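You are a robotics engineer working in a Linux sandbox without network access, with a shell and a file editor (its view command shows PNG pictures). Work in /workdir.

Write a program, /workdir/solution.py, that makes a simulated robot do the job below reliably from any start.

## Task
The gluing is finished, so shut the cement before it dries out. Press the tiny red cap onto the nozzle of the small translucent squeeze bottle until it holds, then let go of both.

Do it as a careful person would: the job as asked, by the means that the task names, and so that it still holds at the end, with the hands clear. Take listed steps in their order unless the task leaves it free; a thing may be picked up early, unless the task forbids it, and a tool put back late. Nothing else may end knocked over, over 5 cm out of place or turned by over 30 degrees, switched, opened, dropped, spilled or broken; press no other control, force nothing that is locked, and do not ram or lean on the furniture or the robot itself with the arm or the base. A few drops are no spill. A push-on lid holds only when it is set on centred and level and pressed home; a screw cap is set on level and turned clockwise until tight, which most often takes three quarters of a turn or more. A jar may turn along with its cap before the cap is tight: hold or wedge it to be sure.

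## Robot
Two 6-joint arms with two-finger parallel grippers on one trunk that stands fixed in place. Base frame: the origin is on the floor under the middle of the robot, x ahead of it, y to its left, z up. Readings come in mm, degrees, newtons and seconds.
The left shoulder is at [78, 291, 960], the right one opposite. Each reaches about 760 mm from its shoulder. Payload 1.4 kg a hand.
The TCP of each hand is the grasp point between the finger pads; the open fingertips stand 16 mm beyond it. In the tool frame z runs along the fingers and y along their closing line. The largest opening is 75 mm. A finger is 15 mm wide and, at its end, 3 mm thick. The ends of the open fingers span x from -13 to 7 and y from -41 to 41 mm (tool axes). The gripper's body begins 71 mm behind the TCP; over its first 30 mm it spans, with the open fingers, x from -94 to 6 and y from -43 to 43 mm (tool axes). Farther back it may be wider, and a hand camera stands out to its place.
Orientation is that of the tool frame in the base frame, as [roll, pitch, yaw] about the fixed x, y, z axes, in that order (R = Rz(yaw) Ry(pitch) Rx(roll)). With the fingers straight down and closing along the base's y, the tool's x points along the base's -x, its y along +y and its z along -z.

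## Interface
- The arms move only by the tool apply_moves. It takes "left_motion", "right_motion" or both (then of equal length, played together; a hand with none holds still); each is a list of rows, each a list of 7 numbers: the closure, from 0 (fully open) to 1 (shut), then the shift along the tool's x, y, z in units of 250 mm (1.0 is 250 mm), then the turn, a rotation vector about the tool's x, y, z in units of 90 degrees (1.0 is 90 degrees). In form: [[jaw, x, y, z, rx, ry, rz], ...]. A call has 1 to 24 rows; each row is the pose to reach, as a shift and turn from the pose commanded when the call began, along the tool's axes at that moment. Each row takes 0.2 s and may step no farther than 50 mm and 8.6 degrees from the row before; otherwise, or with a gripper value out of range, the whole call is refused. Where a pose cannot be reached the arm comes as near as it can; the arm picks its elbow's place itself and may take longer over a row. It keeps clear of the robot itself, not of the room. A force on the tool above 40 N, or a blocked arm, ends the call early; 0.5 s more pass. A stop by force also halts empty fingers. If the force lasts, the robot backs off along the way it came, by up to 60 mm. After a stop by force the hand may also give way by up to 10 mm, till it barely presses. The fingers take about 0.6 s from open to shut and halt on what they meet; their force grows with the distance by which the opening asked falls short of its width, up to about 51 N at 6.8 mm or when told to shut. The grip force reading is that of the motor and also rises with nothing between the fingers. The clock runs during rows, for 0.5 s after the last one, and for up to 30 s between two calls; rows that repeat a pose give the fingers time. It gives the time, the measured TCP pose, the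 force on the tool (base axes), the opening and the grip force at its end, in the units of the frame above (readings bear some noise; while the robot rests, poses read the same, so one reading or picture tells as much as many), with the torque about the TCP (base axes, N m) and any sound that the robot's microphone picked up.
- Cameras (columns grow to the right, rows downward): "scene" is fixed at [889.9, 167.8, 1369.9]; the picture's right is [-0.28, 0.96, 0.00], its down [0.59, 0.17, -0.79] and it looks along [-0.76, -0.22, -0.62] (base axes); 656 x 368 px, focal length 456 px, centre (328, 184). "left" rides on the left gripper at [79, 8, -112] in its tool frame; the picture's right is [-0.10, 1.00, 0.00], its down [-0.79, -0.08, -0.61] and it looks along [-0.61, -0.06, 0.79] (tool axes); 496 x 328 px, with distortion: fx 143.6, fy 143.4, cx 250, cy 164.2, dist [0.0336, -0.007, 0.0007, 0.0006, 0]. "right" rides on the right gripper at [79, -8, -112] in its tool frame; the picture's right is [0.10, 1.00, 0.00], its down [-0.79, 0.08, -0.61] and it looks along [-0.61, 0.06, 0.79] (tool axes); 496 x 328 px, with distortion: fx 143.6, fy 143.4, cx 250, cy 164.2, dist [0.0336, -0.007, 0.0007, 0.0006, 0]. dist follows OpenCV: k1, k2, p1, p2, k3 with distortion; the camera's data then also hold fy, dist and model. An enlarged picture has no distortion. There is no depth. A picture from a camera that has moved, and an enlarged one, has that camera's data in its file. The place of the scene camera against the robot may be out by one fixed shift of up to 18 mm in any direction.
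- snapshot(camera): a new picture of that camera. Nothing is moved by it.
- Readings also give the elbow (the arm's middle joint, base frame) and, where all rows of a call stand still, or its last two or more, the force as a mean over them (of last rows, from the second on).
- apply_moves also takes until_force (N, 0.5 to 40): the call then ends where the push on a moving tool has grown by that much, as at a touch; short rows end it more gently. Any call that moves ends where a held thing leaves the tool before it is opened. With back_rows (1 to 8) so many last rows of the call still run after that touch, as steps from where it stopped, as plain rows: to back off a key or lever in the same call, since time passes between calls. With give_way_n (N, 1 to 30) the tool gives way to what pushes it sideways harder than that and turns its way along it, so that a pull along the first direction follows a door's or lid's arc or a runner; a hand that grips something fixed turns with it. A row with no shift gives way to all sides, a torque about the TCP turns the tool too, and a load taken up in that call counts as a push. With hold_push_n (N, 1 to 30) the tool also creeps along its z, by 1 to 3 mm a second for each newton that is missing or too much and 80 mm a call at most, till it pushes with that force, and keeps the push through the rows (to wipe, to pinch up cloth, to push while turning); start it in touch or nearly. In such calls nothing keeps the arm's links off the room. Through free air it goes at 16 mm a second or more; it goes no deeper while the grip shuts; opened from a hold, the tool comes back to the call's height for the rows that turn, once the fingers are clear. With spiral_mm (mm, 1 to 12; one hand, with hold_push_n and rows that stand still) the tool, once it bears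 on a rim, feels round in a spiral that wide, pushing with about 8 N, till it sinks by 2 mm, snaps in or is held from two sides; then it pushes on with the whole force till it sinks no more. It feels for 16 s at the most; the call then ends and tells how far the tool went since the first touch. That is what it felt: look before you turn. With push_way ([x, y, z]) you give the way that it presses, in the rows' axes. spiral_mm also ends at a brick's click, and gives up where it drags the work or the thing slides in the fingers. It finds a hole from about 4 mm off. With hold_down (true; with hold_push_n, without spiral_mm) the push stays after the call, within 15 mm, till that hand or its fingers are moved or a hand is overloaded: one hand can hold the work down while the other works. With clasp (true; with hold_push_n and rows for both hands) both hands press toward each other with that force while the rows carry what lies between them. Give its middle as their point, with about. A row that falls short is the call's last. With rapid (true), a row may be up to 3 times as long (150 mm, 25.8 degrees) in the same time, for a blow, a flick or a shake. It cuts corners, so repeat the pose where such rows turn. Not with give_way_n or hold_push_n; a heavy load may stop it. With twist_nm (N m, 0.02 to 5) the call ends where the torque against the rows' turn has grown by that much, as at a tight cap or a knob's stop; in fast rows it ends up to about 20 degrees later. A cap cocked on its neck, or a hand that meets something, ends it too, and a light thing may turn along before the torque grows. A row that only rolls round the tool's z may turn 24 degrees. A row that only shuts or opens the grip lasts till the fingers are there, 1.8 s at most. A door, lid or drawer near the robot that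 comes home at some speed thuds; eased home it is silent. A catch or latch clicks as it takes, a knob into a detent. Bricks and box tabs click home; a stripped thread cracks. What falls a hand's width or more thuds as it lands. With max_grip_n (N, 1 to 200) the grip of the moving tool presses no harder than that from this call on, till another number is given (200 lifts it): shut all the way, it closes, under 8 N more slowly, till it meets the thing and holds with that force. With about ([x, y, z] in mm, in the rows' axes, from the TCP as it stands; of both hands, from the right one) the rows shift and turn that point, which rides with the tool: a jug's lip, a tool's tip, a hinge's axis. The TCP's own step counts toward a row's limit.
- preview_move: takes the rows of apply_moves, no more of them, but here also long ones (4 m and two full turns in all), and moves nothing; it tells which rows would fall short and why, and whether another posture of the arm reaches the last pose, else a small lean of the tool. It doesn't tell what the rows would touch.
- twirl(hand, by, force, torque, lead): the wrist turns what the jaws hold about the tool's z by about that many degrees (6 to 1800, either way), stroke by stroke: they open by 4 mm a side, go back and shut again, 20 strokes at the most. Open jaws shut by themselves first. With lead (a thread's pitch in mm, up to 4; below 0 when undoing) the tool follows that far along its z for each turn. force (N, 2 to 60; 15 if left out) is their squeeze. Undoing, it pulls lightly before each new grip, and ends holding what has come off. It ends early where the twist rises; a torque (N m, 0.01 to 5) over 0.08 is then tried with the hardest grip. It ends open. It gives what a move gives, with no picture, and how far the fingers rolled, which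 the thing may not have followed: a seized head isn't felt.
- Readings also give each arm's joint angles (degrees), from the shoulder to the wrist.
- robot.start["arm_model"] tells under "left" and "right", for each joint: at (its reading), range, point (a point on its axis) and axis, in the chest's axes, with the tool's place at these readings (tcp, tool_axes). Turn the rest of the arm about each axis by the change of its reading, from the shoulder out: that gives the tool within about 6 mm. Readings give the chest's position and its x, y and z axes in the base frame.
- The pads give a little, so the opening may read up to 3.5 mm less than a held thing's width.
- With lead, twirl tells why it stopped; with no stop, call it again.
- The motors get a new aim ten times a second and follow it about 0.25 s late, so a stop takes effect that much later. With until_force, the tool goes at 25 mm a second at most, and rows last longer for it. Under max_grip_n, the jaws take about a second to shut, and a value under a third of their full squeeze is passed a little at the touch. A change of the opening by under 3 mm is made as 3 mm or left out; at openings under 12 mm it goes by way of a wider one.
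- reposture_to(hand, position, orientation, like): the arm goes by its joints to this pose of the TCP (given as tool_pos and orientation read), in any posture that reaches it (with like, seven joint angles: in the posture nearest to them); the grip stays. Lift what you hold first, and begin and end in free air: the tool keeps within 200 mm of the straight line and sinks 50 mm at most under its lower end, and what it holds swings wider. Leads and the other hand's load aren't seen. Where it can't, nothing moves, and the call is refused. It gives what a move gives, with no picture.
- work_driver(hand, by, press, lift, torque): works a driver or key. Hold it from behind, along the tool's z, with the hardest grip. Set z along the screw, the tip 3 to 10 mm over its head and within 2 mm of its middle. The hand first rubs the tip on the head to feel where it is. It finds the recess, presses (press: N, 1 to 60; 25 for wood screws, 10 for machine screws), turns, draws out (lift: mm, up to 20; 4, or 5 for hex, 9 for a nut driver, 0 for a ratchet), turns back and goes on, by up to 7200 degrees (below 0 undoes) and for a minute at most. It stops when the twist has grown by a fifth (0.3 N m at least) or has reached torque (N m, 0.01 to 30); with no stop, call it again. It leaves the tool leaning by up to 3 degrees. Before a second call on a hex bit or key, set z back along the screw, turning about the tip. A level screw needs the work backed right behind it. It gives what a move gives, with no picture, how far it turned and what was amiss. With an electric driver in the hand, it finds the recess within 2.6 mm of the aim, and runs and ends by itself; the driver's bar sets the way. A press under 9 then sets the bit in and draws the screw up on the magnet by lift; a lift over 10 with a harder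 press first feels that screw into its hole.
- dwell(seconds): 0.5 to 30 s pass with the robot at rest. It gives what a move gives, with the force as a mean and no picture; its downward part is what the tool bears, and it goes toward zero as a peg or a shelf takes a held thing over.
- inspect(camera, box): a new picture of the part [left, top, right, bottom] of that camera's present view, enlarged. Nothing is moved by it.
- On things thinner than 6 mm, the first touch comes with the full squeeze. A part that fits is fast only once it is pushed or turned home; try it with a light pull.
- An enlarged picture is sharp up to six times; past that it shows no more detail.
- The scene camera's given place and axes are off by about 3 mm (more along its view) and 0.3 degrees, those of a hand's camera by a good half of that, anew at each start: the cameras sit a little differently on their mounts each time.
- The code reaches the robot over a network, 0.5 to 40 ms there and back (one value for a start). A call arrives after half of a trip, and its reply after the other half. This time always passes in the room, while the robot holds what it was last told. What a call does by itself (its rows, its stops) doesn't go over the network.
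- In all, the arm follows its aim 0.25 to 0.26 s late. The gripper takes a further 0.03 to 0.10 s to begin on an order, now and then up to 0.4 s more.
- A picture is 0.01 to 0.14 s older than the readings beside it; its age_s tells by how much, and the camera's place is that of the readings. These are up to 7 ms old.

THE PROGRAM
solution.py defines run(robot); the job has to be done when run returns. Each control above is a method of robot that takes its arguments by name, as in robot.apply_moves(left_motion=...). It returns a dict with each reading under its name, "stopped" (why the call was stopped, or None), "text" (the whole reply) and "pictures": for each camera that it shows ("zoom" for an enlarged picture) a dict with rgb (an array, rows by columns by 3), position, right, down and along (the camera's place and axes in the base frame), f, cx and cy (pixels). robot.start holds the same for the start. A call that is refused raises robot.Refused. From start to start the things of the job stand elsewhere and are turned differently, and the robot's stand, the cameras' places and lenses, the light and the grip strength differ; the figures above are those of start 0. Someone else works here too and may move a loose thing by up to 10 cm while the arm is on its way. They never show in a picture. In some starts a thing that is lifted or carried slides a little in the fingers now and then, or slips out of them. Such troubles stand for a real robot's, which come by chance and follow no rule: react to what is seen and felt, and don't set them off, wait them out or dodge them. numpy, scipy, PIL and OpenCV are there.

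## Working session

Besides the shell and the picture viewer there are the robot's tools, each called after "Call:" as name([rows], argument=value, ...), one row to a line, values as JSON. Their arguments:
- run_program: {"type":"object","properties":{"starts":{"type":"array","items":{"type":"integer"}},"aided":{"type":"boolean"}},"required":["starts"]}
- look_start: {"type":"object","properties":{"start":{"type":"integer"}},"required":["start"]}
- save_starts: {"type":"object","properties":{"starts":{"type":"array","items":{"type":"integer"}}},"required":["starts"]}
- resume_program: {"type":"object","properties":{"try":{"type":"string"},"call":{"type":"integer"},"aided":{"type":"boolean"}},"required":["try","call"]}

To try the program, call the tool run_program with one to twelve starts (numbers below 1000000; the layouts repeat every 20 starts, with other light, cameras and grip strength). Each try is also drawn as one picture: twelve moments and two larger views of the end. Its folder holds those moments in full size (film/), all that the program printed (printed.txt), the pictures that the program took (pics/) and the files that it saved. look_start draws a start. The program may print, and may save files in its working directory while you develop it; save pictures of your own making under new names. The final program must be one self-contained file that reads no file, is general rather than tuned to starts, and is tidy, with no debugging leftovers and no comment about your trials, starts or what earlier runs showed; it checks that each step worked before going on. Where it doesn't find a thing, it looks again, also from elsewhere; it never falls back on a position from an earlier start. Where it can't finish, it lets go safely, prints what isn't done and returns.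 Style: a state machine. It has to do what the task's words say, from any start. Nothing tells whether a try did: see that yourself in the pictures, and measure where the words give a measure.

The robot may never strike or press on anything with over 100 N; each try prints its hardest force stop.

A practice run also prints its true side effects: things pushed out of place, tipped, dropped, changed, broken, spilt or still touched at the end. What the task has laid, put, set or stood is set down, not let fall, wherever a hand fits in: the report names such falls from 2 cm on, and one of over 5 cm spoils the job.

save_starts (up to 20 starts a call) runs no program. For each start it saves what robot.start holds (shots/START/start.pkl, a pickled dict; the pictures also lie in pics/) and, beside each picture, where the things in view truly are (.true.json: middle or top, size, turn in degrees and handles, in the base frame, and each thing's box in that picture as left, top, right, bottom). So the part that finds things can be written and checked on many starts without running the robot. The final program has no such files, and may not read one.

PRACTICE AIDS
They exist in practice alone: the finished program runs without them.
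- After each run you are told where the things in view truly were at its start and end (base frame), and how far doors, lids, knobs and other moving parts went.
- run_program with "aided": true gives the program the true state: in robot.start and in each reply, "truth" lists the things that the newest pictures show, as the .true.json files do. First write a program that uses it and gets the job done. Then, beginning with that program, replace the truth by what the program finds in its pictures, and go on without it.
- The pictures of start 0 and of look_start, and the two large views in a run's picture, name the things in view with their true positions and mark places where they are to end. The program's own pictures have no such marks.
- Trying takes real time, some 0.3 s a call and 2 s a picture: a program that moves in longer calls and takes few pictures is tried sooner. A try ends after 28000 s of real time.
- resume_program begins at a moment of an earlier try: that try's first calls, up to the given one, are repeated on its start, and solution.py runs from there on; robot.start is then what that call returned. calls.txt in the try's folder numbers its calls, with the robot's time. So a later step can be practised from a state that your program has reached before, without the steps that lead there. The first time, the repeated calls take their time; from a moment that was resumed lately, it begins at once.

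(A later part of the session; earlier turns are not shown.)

```bash
cd /workdir && ls && ls dev && cat dev/core.py
```

```text
dev
pics
runs
shots
solution.py
start0
build.py
core.py
core2.py
core_v1.py
core_v2.py
dbg.py
dbg2.py
ds.py
e1.py
e10.py
e11.py
e2.py
e3.py
e4.py
e5.py
e6.py
e7.py
e8.py
e9.py
fake.py
g1.py
g2.py
g3.py
g4.py
g5.py
g6.py
g7.py
g8.py
g9.py
job.py
job_v1.py
job_v2.py
kin.py
last.sh
lg.sh
lib.py
mont.py
n1.py
pic.py
stat.py
sum.sh
t1.py
t2.py
t3.py
t4.py
t5.py
vis.py
x1.py
x2.py
x3.py
x4.py
x5.py
x6.py
x7.py
import itertools

import cv2
import numpy as np
from scipy.ndimage import gaussian_filter1d
from scipy.spatial.transform import Rotation

UP = np.array([0.0, 0.0, 1.0])
TABLE_Z = 750.0
TRAVEL_Z = TABLE_Z + 140
WORK_AREA = np.array([500.0, 0.0, TABLE_Z])
GRIP_FORCE, HOVER, SEAT_DEPTH = 25.0, 5.0, 4.8
MOST_SETBACKS = 14

# Profiles of the two round things: (radius, height) in mm, from the foot up.
CAP = np.array([[0, 0], [4.54, 0], [4.54, 1.78], [3.95, 3.16], [3.34, 11.15], [2.59, 12.24], [0, 12.24]])
BOTTLE = np.array([[0, 0], [19.5, 0], [20.9, 1.2], [20.9, 44.5], [18.1, 52.2], [14.2, 56.1], [8.5, 59.5],
                   [9.5, 59.51], [9.5, 66.0], [8.3, 66.05], [3.5, 72.4], [2.4, 82.6], [0, 82.6]])
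BOTTLE_HEIGHT = BOTTLE[-1, 1]
LYING_SLOPE, LYING_HEIGHT = 0.128, 4.7  # how a cap on its side slopes, and how high its mouth is then

# The arm: joint stiffness (N m / rad), and a detour (degrees) that brings every joint in from one side.
STIFFNESS = np.array([80.0, 80.0, 80.0, 10.0, 10.0, 10.0])
DETOUR = np.array([0.8, -2.5, 2.5, -3.0, 1.5, 1.5])
TRAIL = np.array([0.23, -0.6, 0.55, -0.4, 0.35, 0.35])
LEAST_BEND = 27.0

# The hand in the tool's axes: the outline of an open finger, the fingertip's two corners, and
# balls (x, y, z, radius) that cover the nearly shut fingers, the body, the camera's strut and the camera.
OPENING = 75.0
FINGER = np.array([[0, 48.0, 0], [6.5, 40.2, 13.7], [6.6, 37.5, 14], [-3.2, 37.65, 16.4], [-22, 38.45, 1]])
CORNER, FAR_CORNER = np.array([6.5, 0, 14]), np.array([-3.2, 0, 16.4])
HAND = np.array([[x, side * y, z, radius] for side in (1, -1) for x, y, z, radius in (
    (1, 13, 9, 7), (-6, 15, -4, 13), (-12, 20, -24, 19), (-20, 24, -48, 27), (-18, 28, -85, 28), (-68, 28, -85, 30),
    (-44, 0, -130, 36), (5, 4, -122, 12), (30, 4, -122, 12), (55, 4, -122, 12), (88, 8, -120, 22))])


class Setback(Exception):
    """A step didn't work out."""


def unit(v):
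    v = np.asarray(v, float)
    return v / np.linalg.norm(v, axis=-1, keepdims=True)


def turn(rotvec):
    return Rotation.from_rotvec(rotvec).as_matrix()


def turn_between(a, b):
    """The smallest rotation that takes direction a to direction b."""
    c = np.cross(a, b)
    s = np.linalg.norm(c)
    return turn(c / s * np.arctan2(s, np.dot(a, b))) if s > 1e-9 else np.eye(3)


def angle_between(a, b):
    return np.degrees(np.arccos(np.clip(np.dot(unit(a), unit(b)), -1, 1)))


def eased(rows):
    """Shares of a way, one for each of at least so many rows, that gather and lose speed gently."""
    return list((1 - np.cos(np.linspace(0, np.pi, int(rows) + 2)[1:])) / 2)


def heading_vector(heading):
    return np.array([np.cos(np.radians(heading)), np.sin(np.radians(heading)), 0.0])


def heading_of(v):
    return np.degrees(np.arctan2(v[1], v[0]))


def hand_axes(heading, lean):
    """Tool axes with a level closing line and the fingers leaning from straight down toward heading."""
    return turn(UP * np.radians(heading)) @ turn([0, -np.radians(lean), 0]) @ np.diag([-1.0, 1.0, -1.0])


class View:
    """One picture with its camera's geometry."""

    def __init__(self, picture, position, axes):
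        self.rgb = picture["rgb"].astype(np.float32)
        self.position, self.axes = np.array(position, float), axes
        self.f = np.array([picture["f"], picture.get("fy", picture["f"])])
        self.centre = np.array([picture["cx"], picture["cy"]]) - 0.5
        self.dist = picture.get("dist")
        self.size = np.array(self.rgb.shape[1::-1])

    def project(self, points):
        d = (np.asarray(points, float) - self.position) @ self.axes.T
        depth = np.maximum(d[..., 2], 1.0)
        x, y = d[..., 0] / depth, d[..., 1] / depth
        if self.dist is not None:
            k1, k2, p1, p2, k3 = self.dist
            r2 = np.minimum(x * x + y * y, 5.0)
            k = 1 + r2 * (k1 + r2 * (k2 + r2 * k3))
            x, y = x * k + 2 * p1 * x * y + p2 * (r2 + 2 * x * x), y * k + p1 * (r2 + 2 * y * y) + 2 * p2 * x * y
        return np.stack([x, y], -1) * self.f + self.centre

    def ray(self, pixel):
        xy = (np.asarray(pixel, float) - self.centre) / self.f
        if self.dist is not None:
            xy = cv2.undistortPoints(xy.reshape(-1, 1, 2), np.eye(3), np.array(self.dist, float)).reshape(xy.shape)
        return unit(np.concatenate([xy, np.ones(xy.shape[:-1] + (1,))], -1) @ self.axes)

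    def depth(self, points):
        return (np.asarray(points, float) - self.position) @ self.axes[2]

    def scale(self, point):
        """Pixels per mm at that point."""
        return self.f[0] / self.depth(point)

    def at_depth(self, pixel, point):
        """The place seen at pixel that lies as deep in the view as point."""
        ray = self.ray(pixel)
        return self.position + ray * self.depth(point) / (ray @ self.axes[2])

    def at_height(self, pixel, z):
        ray = self.ray(pixel)
        return self.position + ray * ((z - self.position[2]) / np.minimum(ray[..., 2:], -1e-3))

    def shows(self, pixels, margin=0):
        return ((pixels >= margin) & (pixels <= self.size - 1 - margin)).all(-1)

    def redness(self):
        return np.log((self.rgb[..., 0] + 10) / (self.rgb[..., 1] + 10))

    def blueness(self):
        return np.log((self.rgb[..., 2] + 15) / (self.rgb[..., 0] + 15))

    def brightness(self):
        return np.log(self.rgb[..., :2].mean(-1) + 10)


def sample(image, pixels):
    """The image's values at any array of pixels."""
    count = pixels.size // 2
    grid = np.resize(pixels.astype(np.float32), (count // 1024 + 1, 1024, 2))
    values = cv2.remap(image, grid, None, cv2.INTER_LINEAR, borderMode=cv2.BORDER_REPLICATE)
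    return values.reshape(-1, *image.shape[2:])[:count].reshape(pixels.shape[:-1] + image.shape[2:])


class Camera:
    """The scene camera, or the one that rides on an arm."""

    def __init__(self, robot, name, arm=None):
        self.robot, self.name, self.arm = robot, name, arm
        self.first = robot.start["pictures"][name]
        self.position = np.array(self.first["position"], float)
        self.axes = np.array([self.first[k] for k in ("right", "down", "along")], float)
        if arm:
            p, R = arm.pose()
            self.position, self.axes = R.T @ (self.position - p), self.axes @ R

    def view(self, picture):
        if self.arm is None:
            return View(picture, self.position, self.axes)
        p, R = self.arm.pose()
        return View(picture, p + R @ self.position, self.axes @ R.T)

    def look(self):
        self.last = self.view(self.robot.snapshot(camera=self.name)["pictures"][self.name])
        keepview(self.last)  #D
        return self.last

    def zoom(self, point, span):
        """An enlarged view, about span mm high, around point; None if the camera doesn't face it."""
        whole = self.view(self.first)
        pixel = whole.project(point)
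        if whole.depth(point) < 20 or not whole.shows(pixel, -8):
            return None
        height = span * whole.f[0] * np.linalg.norm(point - whole.position) / whole.depth(point) ** 2
        box = np.round(whole.size * np.clip(height / whole.size[1], 1 / 8, 1)).astype(int)
        corner = np.clip(np.round(pixel - box / 2).astype(int), 0, whole.size - box)
        reply = self.robot.inspect(camera=self.name, box=[int(v) for v in (*corner, *(corner + box))])
        self.last = self.view(reply["pictures"]["zoom"])
        keepview(self.last)  #D
        return self.last


def outline(profile, foot, axis, eye, step):
    """Silhouette of a round body as seen from eye: points, their normals and their heights."""
    to_eye = eye - foot
    eye_z = to_eye @ axis
    eye_r = max(np.linalg.norm(to_eye - eye_z * axis), 1e-6)
    ex = (to_eye - eye_z * axis) / eye_r
    ey = np.cross(axis, ex)
    edges = np.diff(profile, axis=0)
    slope = np.arctan2(-edges[:, 0], edges[:, 1])
    rows = []
    for i, edge in enumerate(edges):
        if abs(np.cos(slope[i])) > 1e-3:
            n = max(1, int(np.linalg.norm(edge) / step))
            r, z = (profile[i] + ((np.arange(n) + 0.5) / n)[:, None] * edge).T
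            cosine = (r + np.tan(slope[i]) * (z - eye_z)) / eye_r
            for side in (1, -1):
                rows.append(np.c_[r, z, side * np.arccos(np.clip(cosine, -1, 1)), np.full(n, slope[i])][abs(cosine) < 1])
        if i + 1 < len(edges) and slope[i + 1] > slope[i]:
            r, z = profile[i + 1]
            n = max(8, int(2 * np.pi * r / step))
            phi = ((np.arange(n) + 0.5) / n * 2 - 1) * np.pi
            tilt = np.arctan((eye_r * np.cos(phi) - r) / (z - eye_z + 1e-9))
            rows.append(np.c_[np.full(n, r), np.full(n, z), phi, tilt][(tilt > slope[i]) & (tilt < slope[i + 1])])
    r, z, phi, tilt = np.vstack(rows).T
    outward = np.cos(phi)[:, None] * ex + np.sin(phi)[:, None] * ey
    points = foot + r[:, None] * outward + z[:, None] * axis
    normals = np.cos(tilt)[:, None] * outward + np.sin(tilt)[:, None] * axis
    reach = 2.2 * profile[:, 0].max() + 0.5 * profile[-1, 1]
    along = np.linspace(-reach, reach, 61)[None, :, None] * unit(points - eye)[:, None]
    probe = (points + normals * 0.01 * profile[:, 0].max() - foot)[:, None] + along
    probe_z = probe @ axis
    probe_r = np.sqrt(np.maximum((probe ** 2).sum(-1) - probe_z ** 2, 0))
    free = ~(probe_r < np.interp(probe_z, profile[1:-1, 1], profile[1:-1, 0], left=0, right=0)).any(1)
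    return points[free], normals[free], z[free]


class Body:
    """Pose of a round body, with the share of its silhouette that a picture confirmed."""

    def __init__(self, profile, foot, axis=UP, match=0.0):
        self.profile, self.foot, self.axis, self.match = profile, np.array(foot, float), unit(axis), match

    @property
    def top(self):
        return self.foot + self.axis * self.profile[-1, 1]

    @property
    def middle(self):
        return (self.foot + self.top) / 2

    def moved(self, shift, rotation=np.eye(3)):
        return Body(self.profile, rotation @ self.foot + shift, rotation @ self.axis, self.match)

    def shifted(self, view, pixels, match):
        """The body moved across the view by so many pixels."""
        shift = view.at_depth(view.project(self.middle) + pixels, self.middle) - self.middle
        return Body(self.profile, self.foot + shift, self.axis, match)

    def outline(self, view, spacing=2.0):
        points, normals, heights = outline(self.profile, self.foot, self.axis, view.position,
                                           spacing / view.scale(self.middle))
        return points, normals, heights, view.project(points), unit((normals @ view.axes.T)[:, :2])


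def fit_silhouette(view, body, edge_strength, floor, widths, tilt_sd=0.1, range_sd=10.0, keep=None, pin=None):
    """Moves body till its silhouette lies on the picture's edges, searching widths (pixels) in turn."""
    start = body
    for width in widths:
        points, normals, heights, pixels, across = body.outline(view)
        use = view.shows(pixels, 3) & (True if keep is None else keep(points, heights))
        if use.sum() < 12:
            return Body(body.profile, body.foot, body.axis)
        points, normals, heights, pixels, across = (a[use] for a in (points, normals, heights, pixels, across))
        steps = np.arange(-width - 3, width + 3.01, 0.5)
        strength = edge_strength(pixels[:, None] + steps[None, :, None] * across[:, None], heights)[:, 4:-4]
        steps = steps[4:-4]
        best = (strength * (1 - 0.3 * (steps / (width + 1)) ** 2))[:, 1:-1].argmax(1) + 1
        before, peak, after = (strength[np.arange(len(best)), best + k] for k in (-1, 0, 1))
        offset = steps[best] + 0.25 * np.clip((before - after) / np.minimum(before - 2 * peak + after, -1e-9), -1, 1)
        gain = view.scale(points) / np.linalg.norm((normals @ view.axes.T)[:, :2], axis=1)
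        pivot = body.middle
        rows = np.c_[normals, np.cross(points - pivot, normals)] * gain[:, None]
        sight = unit(pivot - view.position)
        prior = np.vstack([np.r_[sight, 0, 0, 0] / range_sd, np.c_[np.zeros((3, 3)), np.eye(3)] / tilt_sd])
        wanted = np.r_[(start.middle - pivot) @ sight / range_sd, np.cross(body.axis, start.axis) / tilt_sd]
        if pin is not None:
            ways = np.cross(view.ray(pin), view.axes[:2])
            firm = 4 * view.scale(body.top)
            prior = np.vstack([prior, np.c_[ways, np.cross(body.top - pivot, ways)] * firm])
            wanted = np.r_[wanted, ways @ (view.position - body.top) * firm]
        found, change = peak > floor, np.zeros(6)
        for spread in (0.6 * width, 0.3 * width, 0.2 * width):
            weight = found / (1 + ((offset - rows @ change) / max(spread, 0.5)) ** 2) ** 2
            change = np.linalg.solve(rows.T @ (rows * weight[:, None]) + prior.T @ prior + 1e-3 * np.eye(6),
                                     rows.T @ (weight * offset) + prior.T @ wanted)
        match = np.mean(found & (abs(offset - rows @ change) < 1.2))
        axis = turn(change[3:]) @ body.axis
        body = Body(body.profile, pivot + change[:3] - axis * body.profile[-1, 1] / 2, axis, match)
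    return body


def fit_cap(view, cap, widths=(8, 5, 3, 2, 2), shaded=False, **options):
    """Fits the cap's silhouette. Between the fingers it is shaded, and there its hue tells more than its colour."""
    colour, hue, bright = view.rgb[..., 0] - view.rgb[..., 1], view.redness(), view.brightness()
    full = max(np.percentile(sample(colour, view.project(cap.outline(view)[0] * 0.6 + cap.middle * 0.4)), 90), 20)

    def edge_strength(pixels, heights):
        slopes = [gaussian_filter1d(sample(a, pixels), 2.0, axis=1, order=1) for a in (colour / full, hue, bright)]
        heights = heights[:, None] * shaded
        return np.where(heights < 3, -slopes[0], -slopes[1]) + np.where(heights > 11.5, abs(slopes[2]), 0)

    return fit_silhouette(view, cap, edge_strength, 0.03, widths, **options)


def fit_bottle(view, bottle, reach=(3, 2.5, 1.5, 1, 0.7), **options):
    """Fits the bottle's silhouette, searching so many mm in turn. Its edge shows as a change of shade or of tint."""
    blue, bright = view.blueness(), view.brightness()

    def edge_strength(pixels, heights):
        tint = gaussian_filter1d(sample(blue, pixels), 2.0, axis=1, order=1)
        shade = gaussian_filter1d(sample(bright, pixels), 1.6, axis=1, order=1)
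        return np.hypot(shade, 3 * np.minimum(tint, 0))

    widths = np.maximum(np.array(reach) * view.scale(bottle.middle), 2)
    return fit_silhouette(view, bottle, edge_strength, 0.006, widths, **options)


def bore_contrast(view, tip, axis):
    """For each pixel, how much darker a nozzle's bore there is than its rim: at the least, and in the mean."""
    first = unit(np.cross(axis, [1.0, 0.3, 0.1]))
    spread = np.c_[view.project(tip + first), view.project(tip + np.cross(axis, first))] - view.project(tip)[:, None]
    half = int(np.ceil(2.6 * np.linalg.norm(spread, axis=1).max())) + 1
    fine = (np.arange((2 * half + 1) * 4) + 0.5) / 4 - half - 0.5
    face = np.stack(np.meshgrid(fine, fine), -1) @ np.linalg.pinv(spread).T
    radius, angle = np.linalg.norm(face, axis=-1), np.arctan2(face[..., 1], face[..., 0])
    bright = view.brightness()

    def mean_over(mask):
        kernel = cv2.resize(mask.astype(np.float32), (2 * half + 1,) * 2, interpolation=cv2.INTER_AREA)
        return cv2.filter2D(bright, -1, kernel / max(kernel.sum(), 1e-6))

    bore = mean_over(radius < 1.25)
    rim = [mean_over((radius > 1.6) & (radius < 2.3) & (np.cos(angle - k * np.pi / 3) > 0.866)) for k in range(6)]
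    return np.min(rim, 0) - bore, np.mean(rim, 0) - bore


def find_bore(view, tip, axis, within):
    """The pixel of the nozzle's bore, no farther than within mm from where tip shows, and its contrast."""
    least, mean = bore_contrast(view, tip, axis)
    grid = np.stack(np.meshgrid(*map(np.arange, view.size)), -1)
    near = np.linalg.norm(grid - view.project(tip), axis=-1) < within * view.scale(tip)
    score = np.where(near & view.shows(grid, 4), least + mean, -1.0)
    peak = np.array(np.unravel_index(score.argmax(), score.shape))[::-1]
    close = np.linalg.norm(grid - peak, axis=-1) < 1.2 * view.scale(tip) + 1
    weight = np.maximum(mean - 0.7 * mean[peak[1], peak[0]], 0) * close + 1e-9 * close
    return (grid * weight[..., None]).sum((0, 1)) / weight.sum(), score.max() / 2


def spot_bottles(view, around, within, step):
    """Places on the table where a bluish body of the bottle's shape stands, the best first."""
    ticks = np.arange(-within, within + 0.1, step)
    feet = around + np.stack(np.meshgrid(ticks, ticks, [0]), -1)[:, :, 0]
    near = unit((view.position - feet) * [1, 1, 0])
    across = np.cross(UP, near)
    blur = max(0.6, 1.2 * view.scale(around))
    blue = cv2.GaussianBlur(view.blueness(), (0, 0), blur)
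    bright = cv2.GaussianBlur(view.brightness(), (0, 0), blur)

    def at(image, ahead, aside, up):
        return sample(image, view.project(feet + ahead * near + aside * across + up * UP))

    pairs = [((0, 16 * s, z), (0, 26 * s, z)) for s in (1, -1) for z in (6, 18, 30, 42)]
    pairs += [((15 * c, 15 * s, 2), (27 * c, 27 * s, 0)) for c, s in ((1, 0), (0.7, 0.7), (0.7, -0.7))]
    rim = np.mean([np.clip((at(blue, *a) - at(blue, *b)) / 0.06, -1, 1) for a, b in pairs], 0)
    collar = np.clip((at(bright, 0, 0, 67) - at(bright, 15, 0, 20)) / 0.2, -1, 1)
    score = np.where(view.shows(view.project(feet + 30 * UP)) & (view.depth(feet) > 50), 0.75 * rim + 0.25 * collar, -1)
    score = cv2.GaussianBlur(score, (0, 0), 2.0 / step)
    peaks = (score == cv2.dilate(score, np.ones((int(15 / step) * 2 + 1,) * 2))) & (score > 0.3)
    order = np.argsort(-score[peaks])
    return list(zip(feet[peaks][order], score[peaks][order]))


def shift_grid(reach, step):
    ticks = np.arange(-reach, reach + 0.1, step)
    return np.stack(np.meshgrid(ticks, ticks), -1).reshape(-1, 1, 2)


def spot_outline(view, body, within, doubts=(0,)):
    """The body shifted across the view, by up to within mm, to where the picture's edges best run along its outline.

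    Each of the doubts is tried as a share of its range and as a roll about the line of sight."""
    scale, tensor = view.scale(body.middle), 0
    for channel in (view.brightness(), 2 * view.blueness()):
        down, right = np.gradient(cv2.GaussianBlur(channel, (0, 0), max(0.8, 0.4 * scale)) * scale)
        tensor = tensor + np.stack([right ** 2 - down ** 2, 2 * right * down, right ** 2 + down ** 2], -1)
    tensor = cv2.GaussianBlur(tensor, (0, 0), 0.6 * scale)
    direction = tensor[..., :2] / (tensor[..., 2:] + 0.012 ** 2)
    shifts = shift_grid(within * scale, min(1, within / 15) * scale)
    sight, spots = body.middle - view.position, []
    for farther, roll in itertools.product(doubts, doubts):
        axis = turn(unit(sight) * roll) @ body.axis
        trial = Body(body.profile, body.middle + farther * sight - axis * body.profile[-1, 1] / 2, axis)
        pixels, across = trial.outline(view, 2.5 * scale)[3:]
        wanted = np.c_[across[:, 0] ** 2 - across[:, 1] ** 2, 2 * across.prod(1)]
        shown = view.shows(pixels + shifts)
        score = ((sample(direction, pixels + shifts) * wanted).sum(-1) * shown).sum(1)
        score /= np.maximum(shown.sum(1), max(view.shows(pixels).sum(), 20))
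        spots.append(trial.shifted(view, shifts[score.argmax(), 0], score.max()))
    return max(spots, key=lambda spot: spot.match)


def spot_cap(view, cap, within, keep=None):
    """The cap shifted across the view, by up to within mm, to where its outline best encloses red."""
    points, _, heights, pixels, across = cap.outline(view, spacing=3.0)
    use = slice(None) if keep is None else keep(points, heights)
    scale = view.scale(cap.middle)
    red = cv2.GaussianBlur(view.redness(), (0, 0), 0.8)
    shifts = shift_grid(within * scale, 1.0)
    step = max(1.2, 0.35 * scale) * across[use]
    inner, outer = (sample(red, pixels[use] + shifts + s * step) for s in (-1, 1))
    score = (np.clip((inner - outer) / 0.5, 0, 1) * (inner > 0.4) - np.clip((outer - 0.45) / 0.3, 0, 1)).mean(1)
    return cap.shifted(view, shifts[score.argmax(), 0], score.max())


def spot_fingers(view, p, R):
    """How far the open fingertips truly show from where they should, in the tool's axes; None if unclear."""
    bright = cv2.GaussianBlur(view.brightness(), (0, 0), 0.8)
    share = np.linspace(0.05, 0.95, 10)[:, None, None]
    edge = (FINGER[:-1] + share * np.diff(FINGER, axis=0)).transpose(1, 0, 2)
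    shifts = shift_grid(7 * view.scale(p), 0.15 * view.scale(p))
    rows, moved = [], []
    for mirror in (1, -1):
        pixels = view.project(p + (edge * [1, mirror, 1]) @ R.T)
        across = np.repeat(unit((pixels[:, -1] - pixels[:, 0]) @ [[0, mirror], [-mirror, 0]]), len(share), axis=0)
        inner, outer = (sample(bright, pixels.reshape(-1, 2) + shifts + s * across) for s in (-1.2, 1.2))
        score = np.tanh((outer - inner) / 0.6).mean(1)
        if score.max() < 0.2:
            return None
        tip = p + R @ (CORNER + [0, mirror * OPENING / 2, 0])
        rows.append((view.project(tip + R.T) - view.project(tip)).T)
        moved.append(np.average(shifts[:, 0], axis=0, weights=np.maximum(score - 0.85 * score.max(), 0)))
    offset, misfit = np.linalg.lstsq(np.vstack(rows), np.concatenate(moved), rcond=None)[:2]
    return offset if misfit[0] < view.scale(p) ** 2 and np.linalg.norm(offset) < 8 else None


class Senses:
    """The latest readings of both arms, and whether a snap has been heard."""

    def __init__(self, start):
        self.readings, self.snap = start, False

    def note(self, reply):
        self.readings = reply
        self.snap |= any(line.startswith("heard") and "snap" in line for line in reply["text"].splitlines())
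        return reply


class Arm:
    """One arm, with its kinematics and the pose last commanded."""

    def __init__(self, robot, senses, side):
        self.robot, self.senses, self.side = robot, senses, side
        model = robot.start["arm_model"][side]
        self.joints = [i for i, axis in enumerate(model["axis"]) if np.linalg.norm(axis) > 0.5]
        chest, chest_axes = np.array(robot.start["chest position"]), np.array(robot.start["chest axes"])
        self.home = np.array(model["at"])[self.joints]
        self.limits = np.array(model["range"])[self.joints]
        self.points = np.array(model["point"])[self.joints] @ chest_axes + chest
        self.axes = unit(np.array(model["axis"])[self.joints] @ chest_axes)
        self.tcp = np.array(model["tcp"]) @ chest_axes + chest
        self.tool = Rotation.from_matrix((np.array(model["tool_axes"]) @ chest_axes).T).as_matrix()
        self.aim, self.gap, self.sags = self.home.copy(), OPENING, []
        self.camera = Camera(robot, side, self)

    def reading(self, name):
        return np.array(self.senses.readings[f"{self.side}_{name}"], float)

    def pose(self):
        return self.reading("tool_pos"), Rotation.from_euler("xyz", self.reading("orientation"), degrees=True).as_matrix()

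    def angles(self):
        read = self.reading("joint angles")[self.joints]
        solved = self.solve(*self.pose(), read, margin=-5)
        return read if solved is None else solved

    def chain(self, q):
        """Tool position and axes, joint points and joint axes at the angles q."""
        R, t, points, axes = np.eye(3), np.zeros(3), [], []
        for point, axis, step in zip(self.points, self.axes, turn(self.axes * np.radians(q - self.home)[:, None])):
            points.append(R @ point + t)
            axes.append(R @ axis)
            R, t = R @ step, t + R @ (point - step @ point)
        return R @ self.tcp + t, R @ self.tool, np.array(points), np.array(axes)

    def solve(self, p, R, seed=None, margin=2.0):
        """Joint angles for a tool pose, or None if it is out of reach."""
        q = np.array(self.aim if seed is None else seed, float)
        for _ in range(40):
            at, axes, points, joint_axes = self.chain(q)
            error = np.r_[p - at, 200 * Rotation.from_matrix(R @ axes.T).as_rotvec()]
            if np.linalg.norm(error) < 0.03:
                return q
            J = np.vstack([np.cross(joint_axes, at - points).T, 200 * joint_axes.T])
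            step = np.degrees(np.linalg.solve(J.T @ J + 20 * np.eye(6), J.T @ error))
            new = np.clip(q + step * min(1, 20 / abs(step).max()), self.limits[:, 0] + margin, self.limits[:, 1] - margin)
            if abs(new - q).max() < 1e-3:
                break
            q = new
        return None

    def bearing(self, point):
        return heading_of(point - self.points[0])

    def balls(self, q):
        """Centres and radii of balls that cover the arm and its hand at the angles q."""
        p, R, points, _ = self.chain(q)
        links = np.vstack([np.linspace(a, b, 6) for a, b in zip(points[1:-1], points[2:])])
        return np.vstack([links, p + HAND[:, :3] @ R.T]), np.r_[np.full(len(links), 45.0), HAND[:, 3]]

    def play(self, path, **options):
        """Runs through a list of joint angles, one row each."""
        for first in range(0, len(path), 24):
            part = path[first:first + 24]
            p0, R0 = self.chain(self.aim)[:2]
            rows = []
            for q in part:
                p, R = self.chain(q)[:2]
                rotation = Rotation.from_matrix(R0.T @ R).as_rotvec(degrees=True)
                rows.append([float(v) for v in (1 - self.gap / OPENING, *(R0.T @ (p - p0) / 250), *(rotation / 90))])
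            reply = self.senses.note(self.robot.apply_moves(**{self.side + "_motion": rows}, **options))
            self.aim = np.array(part[-1])
            log(st(self), snd(reply), [l for l in reply["text"].splitlines() if "out of reach" in l] or "")  #D
            if reply["stopped"] or "out of reach" in reply["text"]:
                self.hold_still()
                raise Setback(f"the {self.side} arm stopped short")

    def hold_still(self):
        """Makes the pose that the arm has got to the commanded one."""
        self.aim = self.angles()
        position, orientation, like = (self.reading(name).tolist() for name in ("tool_pos", "orientation", "joint angles"))
        self.senses.note(self.robot.reposture_to(hand=self.side, position=position, orientation=orientation, like=like))
        log("still", st(self))  #D

    def rows_for(self, path):
        """How many rows it takes to go along a path of joint angles without setting the soft arm swinging."""
        poses = [self.chain(q)[:2] for q in path]
        steps = [max(np.linalg.norm(b[0] - a[0]) / 40, Rotation.from_matrix(a[1].T @ b[1]).magnitude() / 0.12)
                 for a, b in zip(poses, poses[1:])]
        return max(*steps, abs(np.diff(path, axis=0)).max() / 4.5) * len(steps) * np.pi / 2

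    def ramp(self, q, pace=1.0):
        """Rows that go straight by the joints to the angles q."""
        rows = self.rows_for(np.linspace(self.aim, q, 9)) / pace
        return [self.aim + share * (q - self.aim) for share in eased(rows)]

    def need(self, p, R, seed=None):
        q = self.solve(p, R, seed)
        if q is None:
            raise Setback(f"a pose is out of the {self.side} arm's reach")
        return q

    def move(self, q):
        self.sags = []
        for stop in np.linspace(self.aim, q, len(self.ramp(q)) // 20 + 2)[1:]:
            self.play(self.ramp(stop) + [stop] * 2)

    def glide(self, p, R, least_rows=0):
        """Moves the tool along a straight line."""
        p0, R0 = self.chain(self.aim)[:2]
        spin = Rotation.from_matrix(R @ R0.T).as_rotvec()

        def path(shares):
            angles = [self.aim]
            for share in shares:
                angles.append(self.need(p0 + share * (p - p0), turn(share * spin) @ R0, angles[-1]))
            return angles

        self.sags = []
        rows = max(1.3 * self.rows_for(path(np.linspace(0.1, 1, 10))), least_rows)
        self.play(path(eased(rows) + [1, 1])[1:])

    def rise(self, z):
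        """Lifts the tool to that height, drawing it in where the arm is too short to go straight up."""
        p, R = self.chain(self.aim)[:2]
        inward = -heading_vector(self.bearing(p))
        goals = (p + (z - p[2]) * (UP + slant * inward) for slant in (0, 0.1, 0.2, 0.35, 0.5))
        if p[2] < z - 1:
            self.glide(next((goal for goal in goals if self.reaches(goal, R) is not None), p + (z - p[2]) * UP), R)

    def reaches(self, p, R):
        """Joint angles for a pose that leaves every joint some play, else None."""
        seed = np.array([self.bearing(p), 55, 60, 40, 90, 0])
        q = self.solve(p, R, seed, margin=5.0)
        return q if q is not None and q[2] > LEAST_BEND else None

    def settle(self, p, R):
        """Comes to rest at a pose with every joint arriving from the same side, allowing for the sag seen there."""
        p = p + (np.mean(self.sags[-4:], axis=0) if self.sags else 0)
        q = self.need(p, R)
        near = q - TRAIL
        self.play(self.ramp(near + DETOUR, 0.5) + [near + DETOUR * k for k in (1, 0.7, 0.4, 0.15, 0, 0)] + [q, q])
        self.sags.append(p - self.pose()[0])

    def grip(self, gap, force=200):
        self.gap = gap
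        self.play([self.aim] * 2, max_grip_n=force)
```

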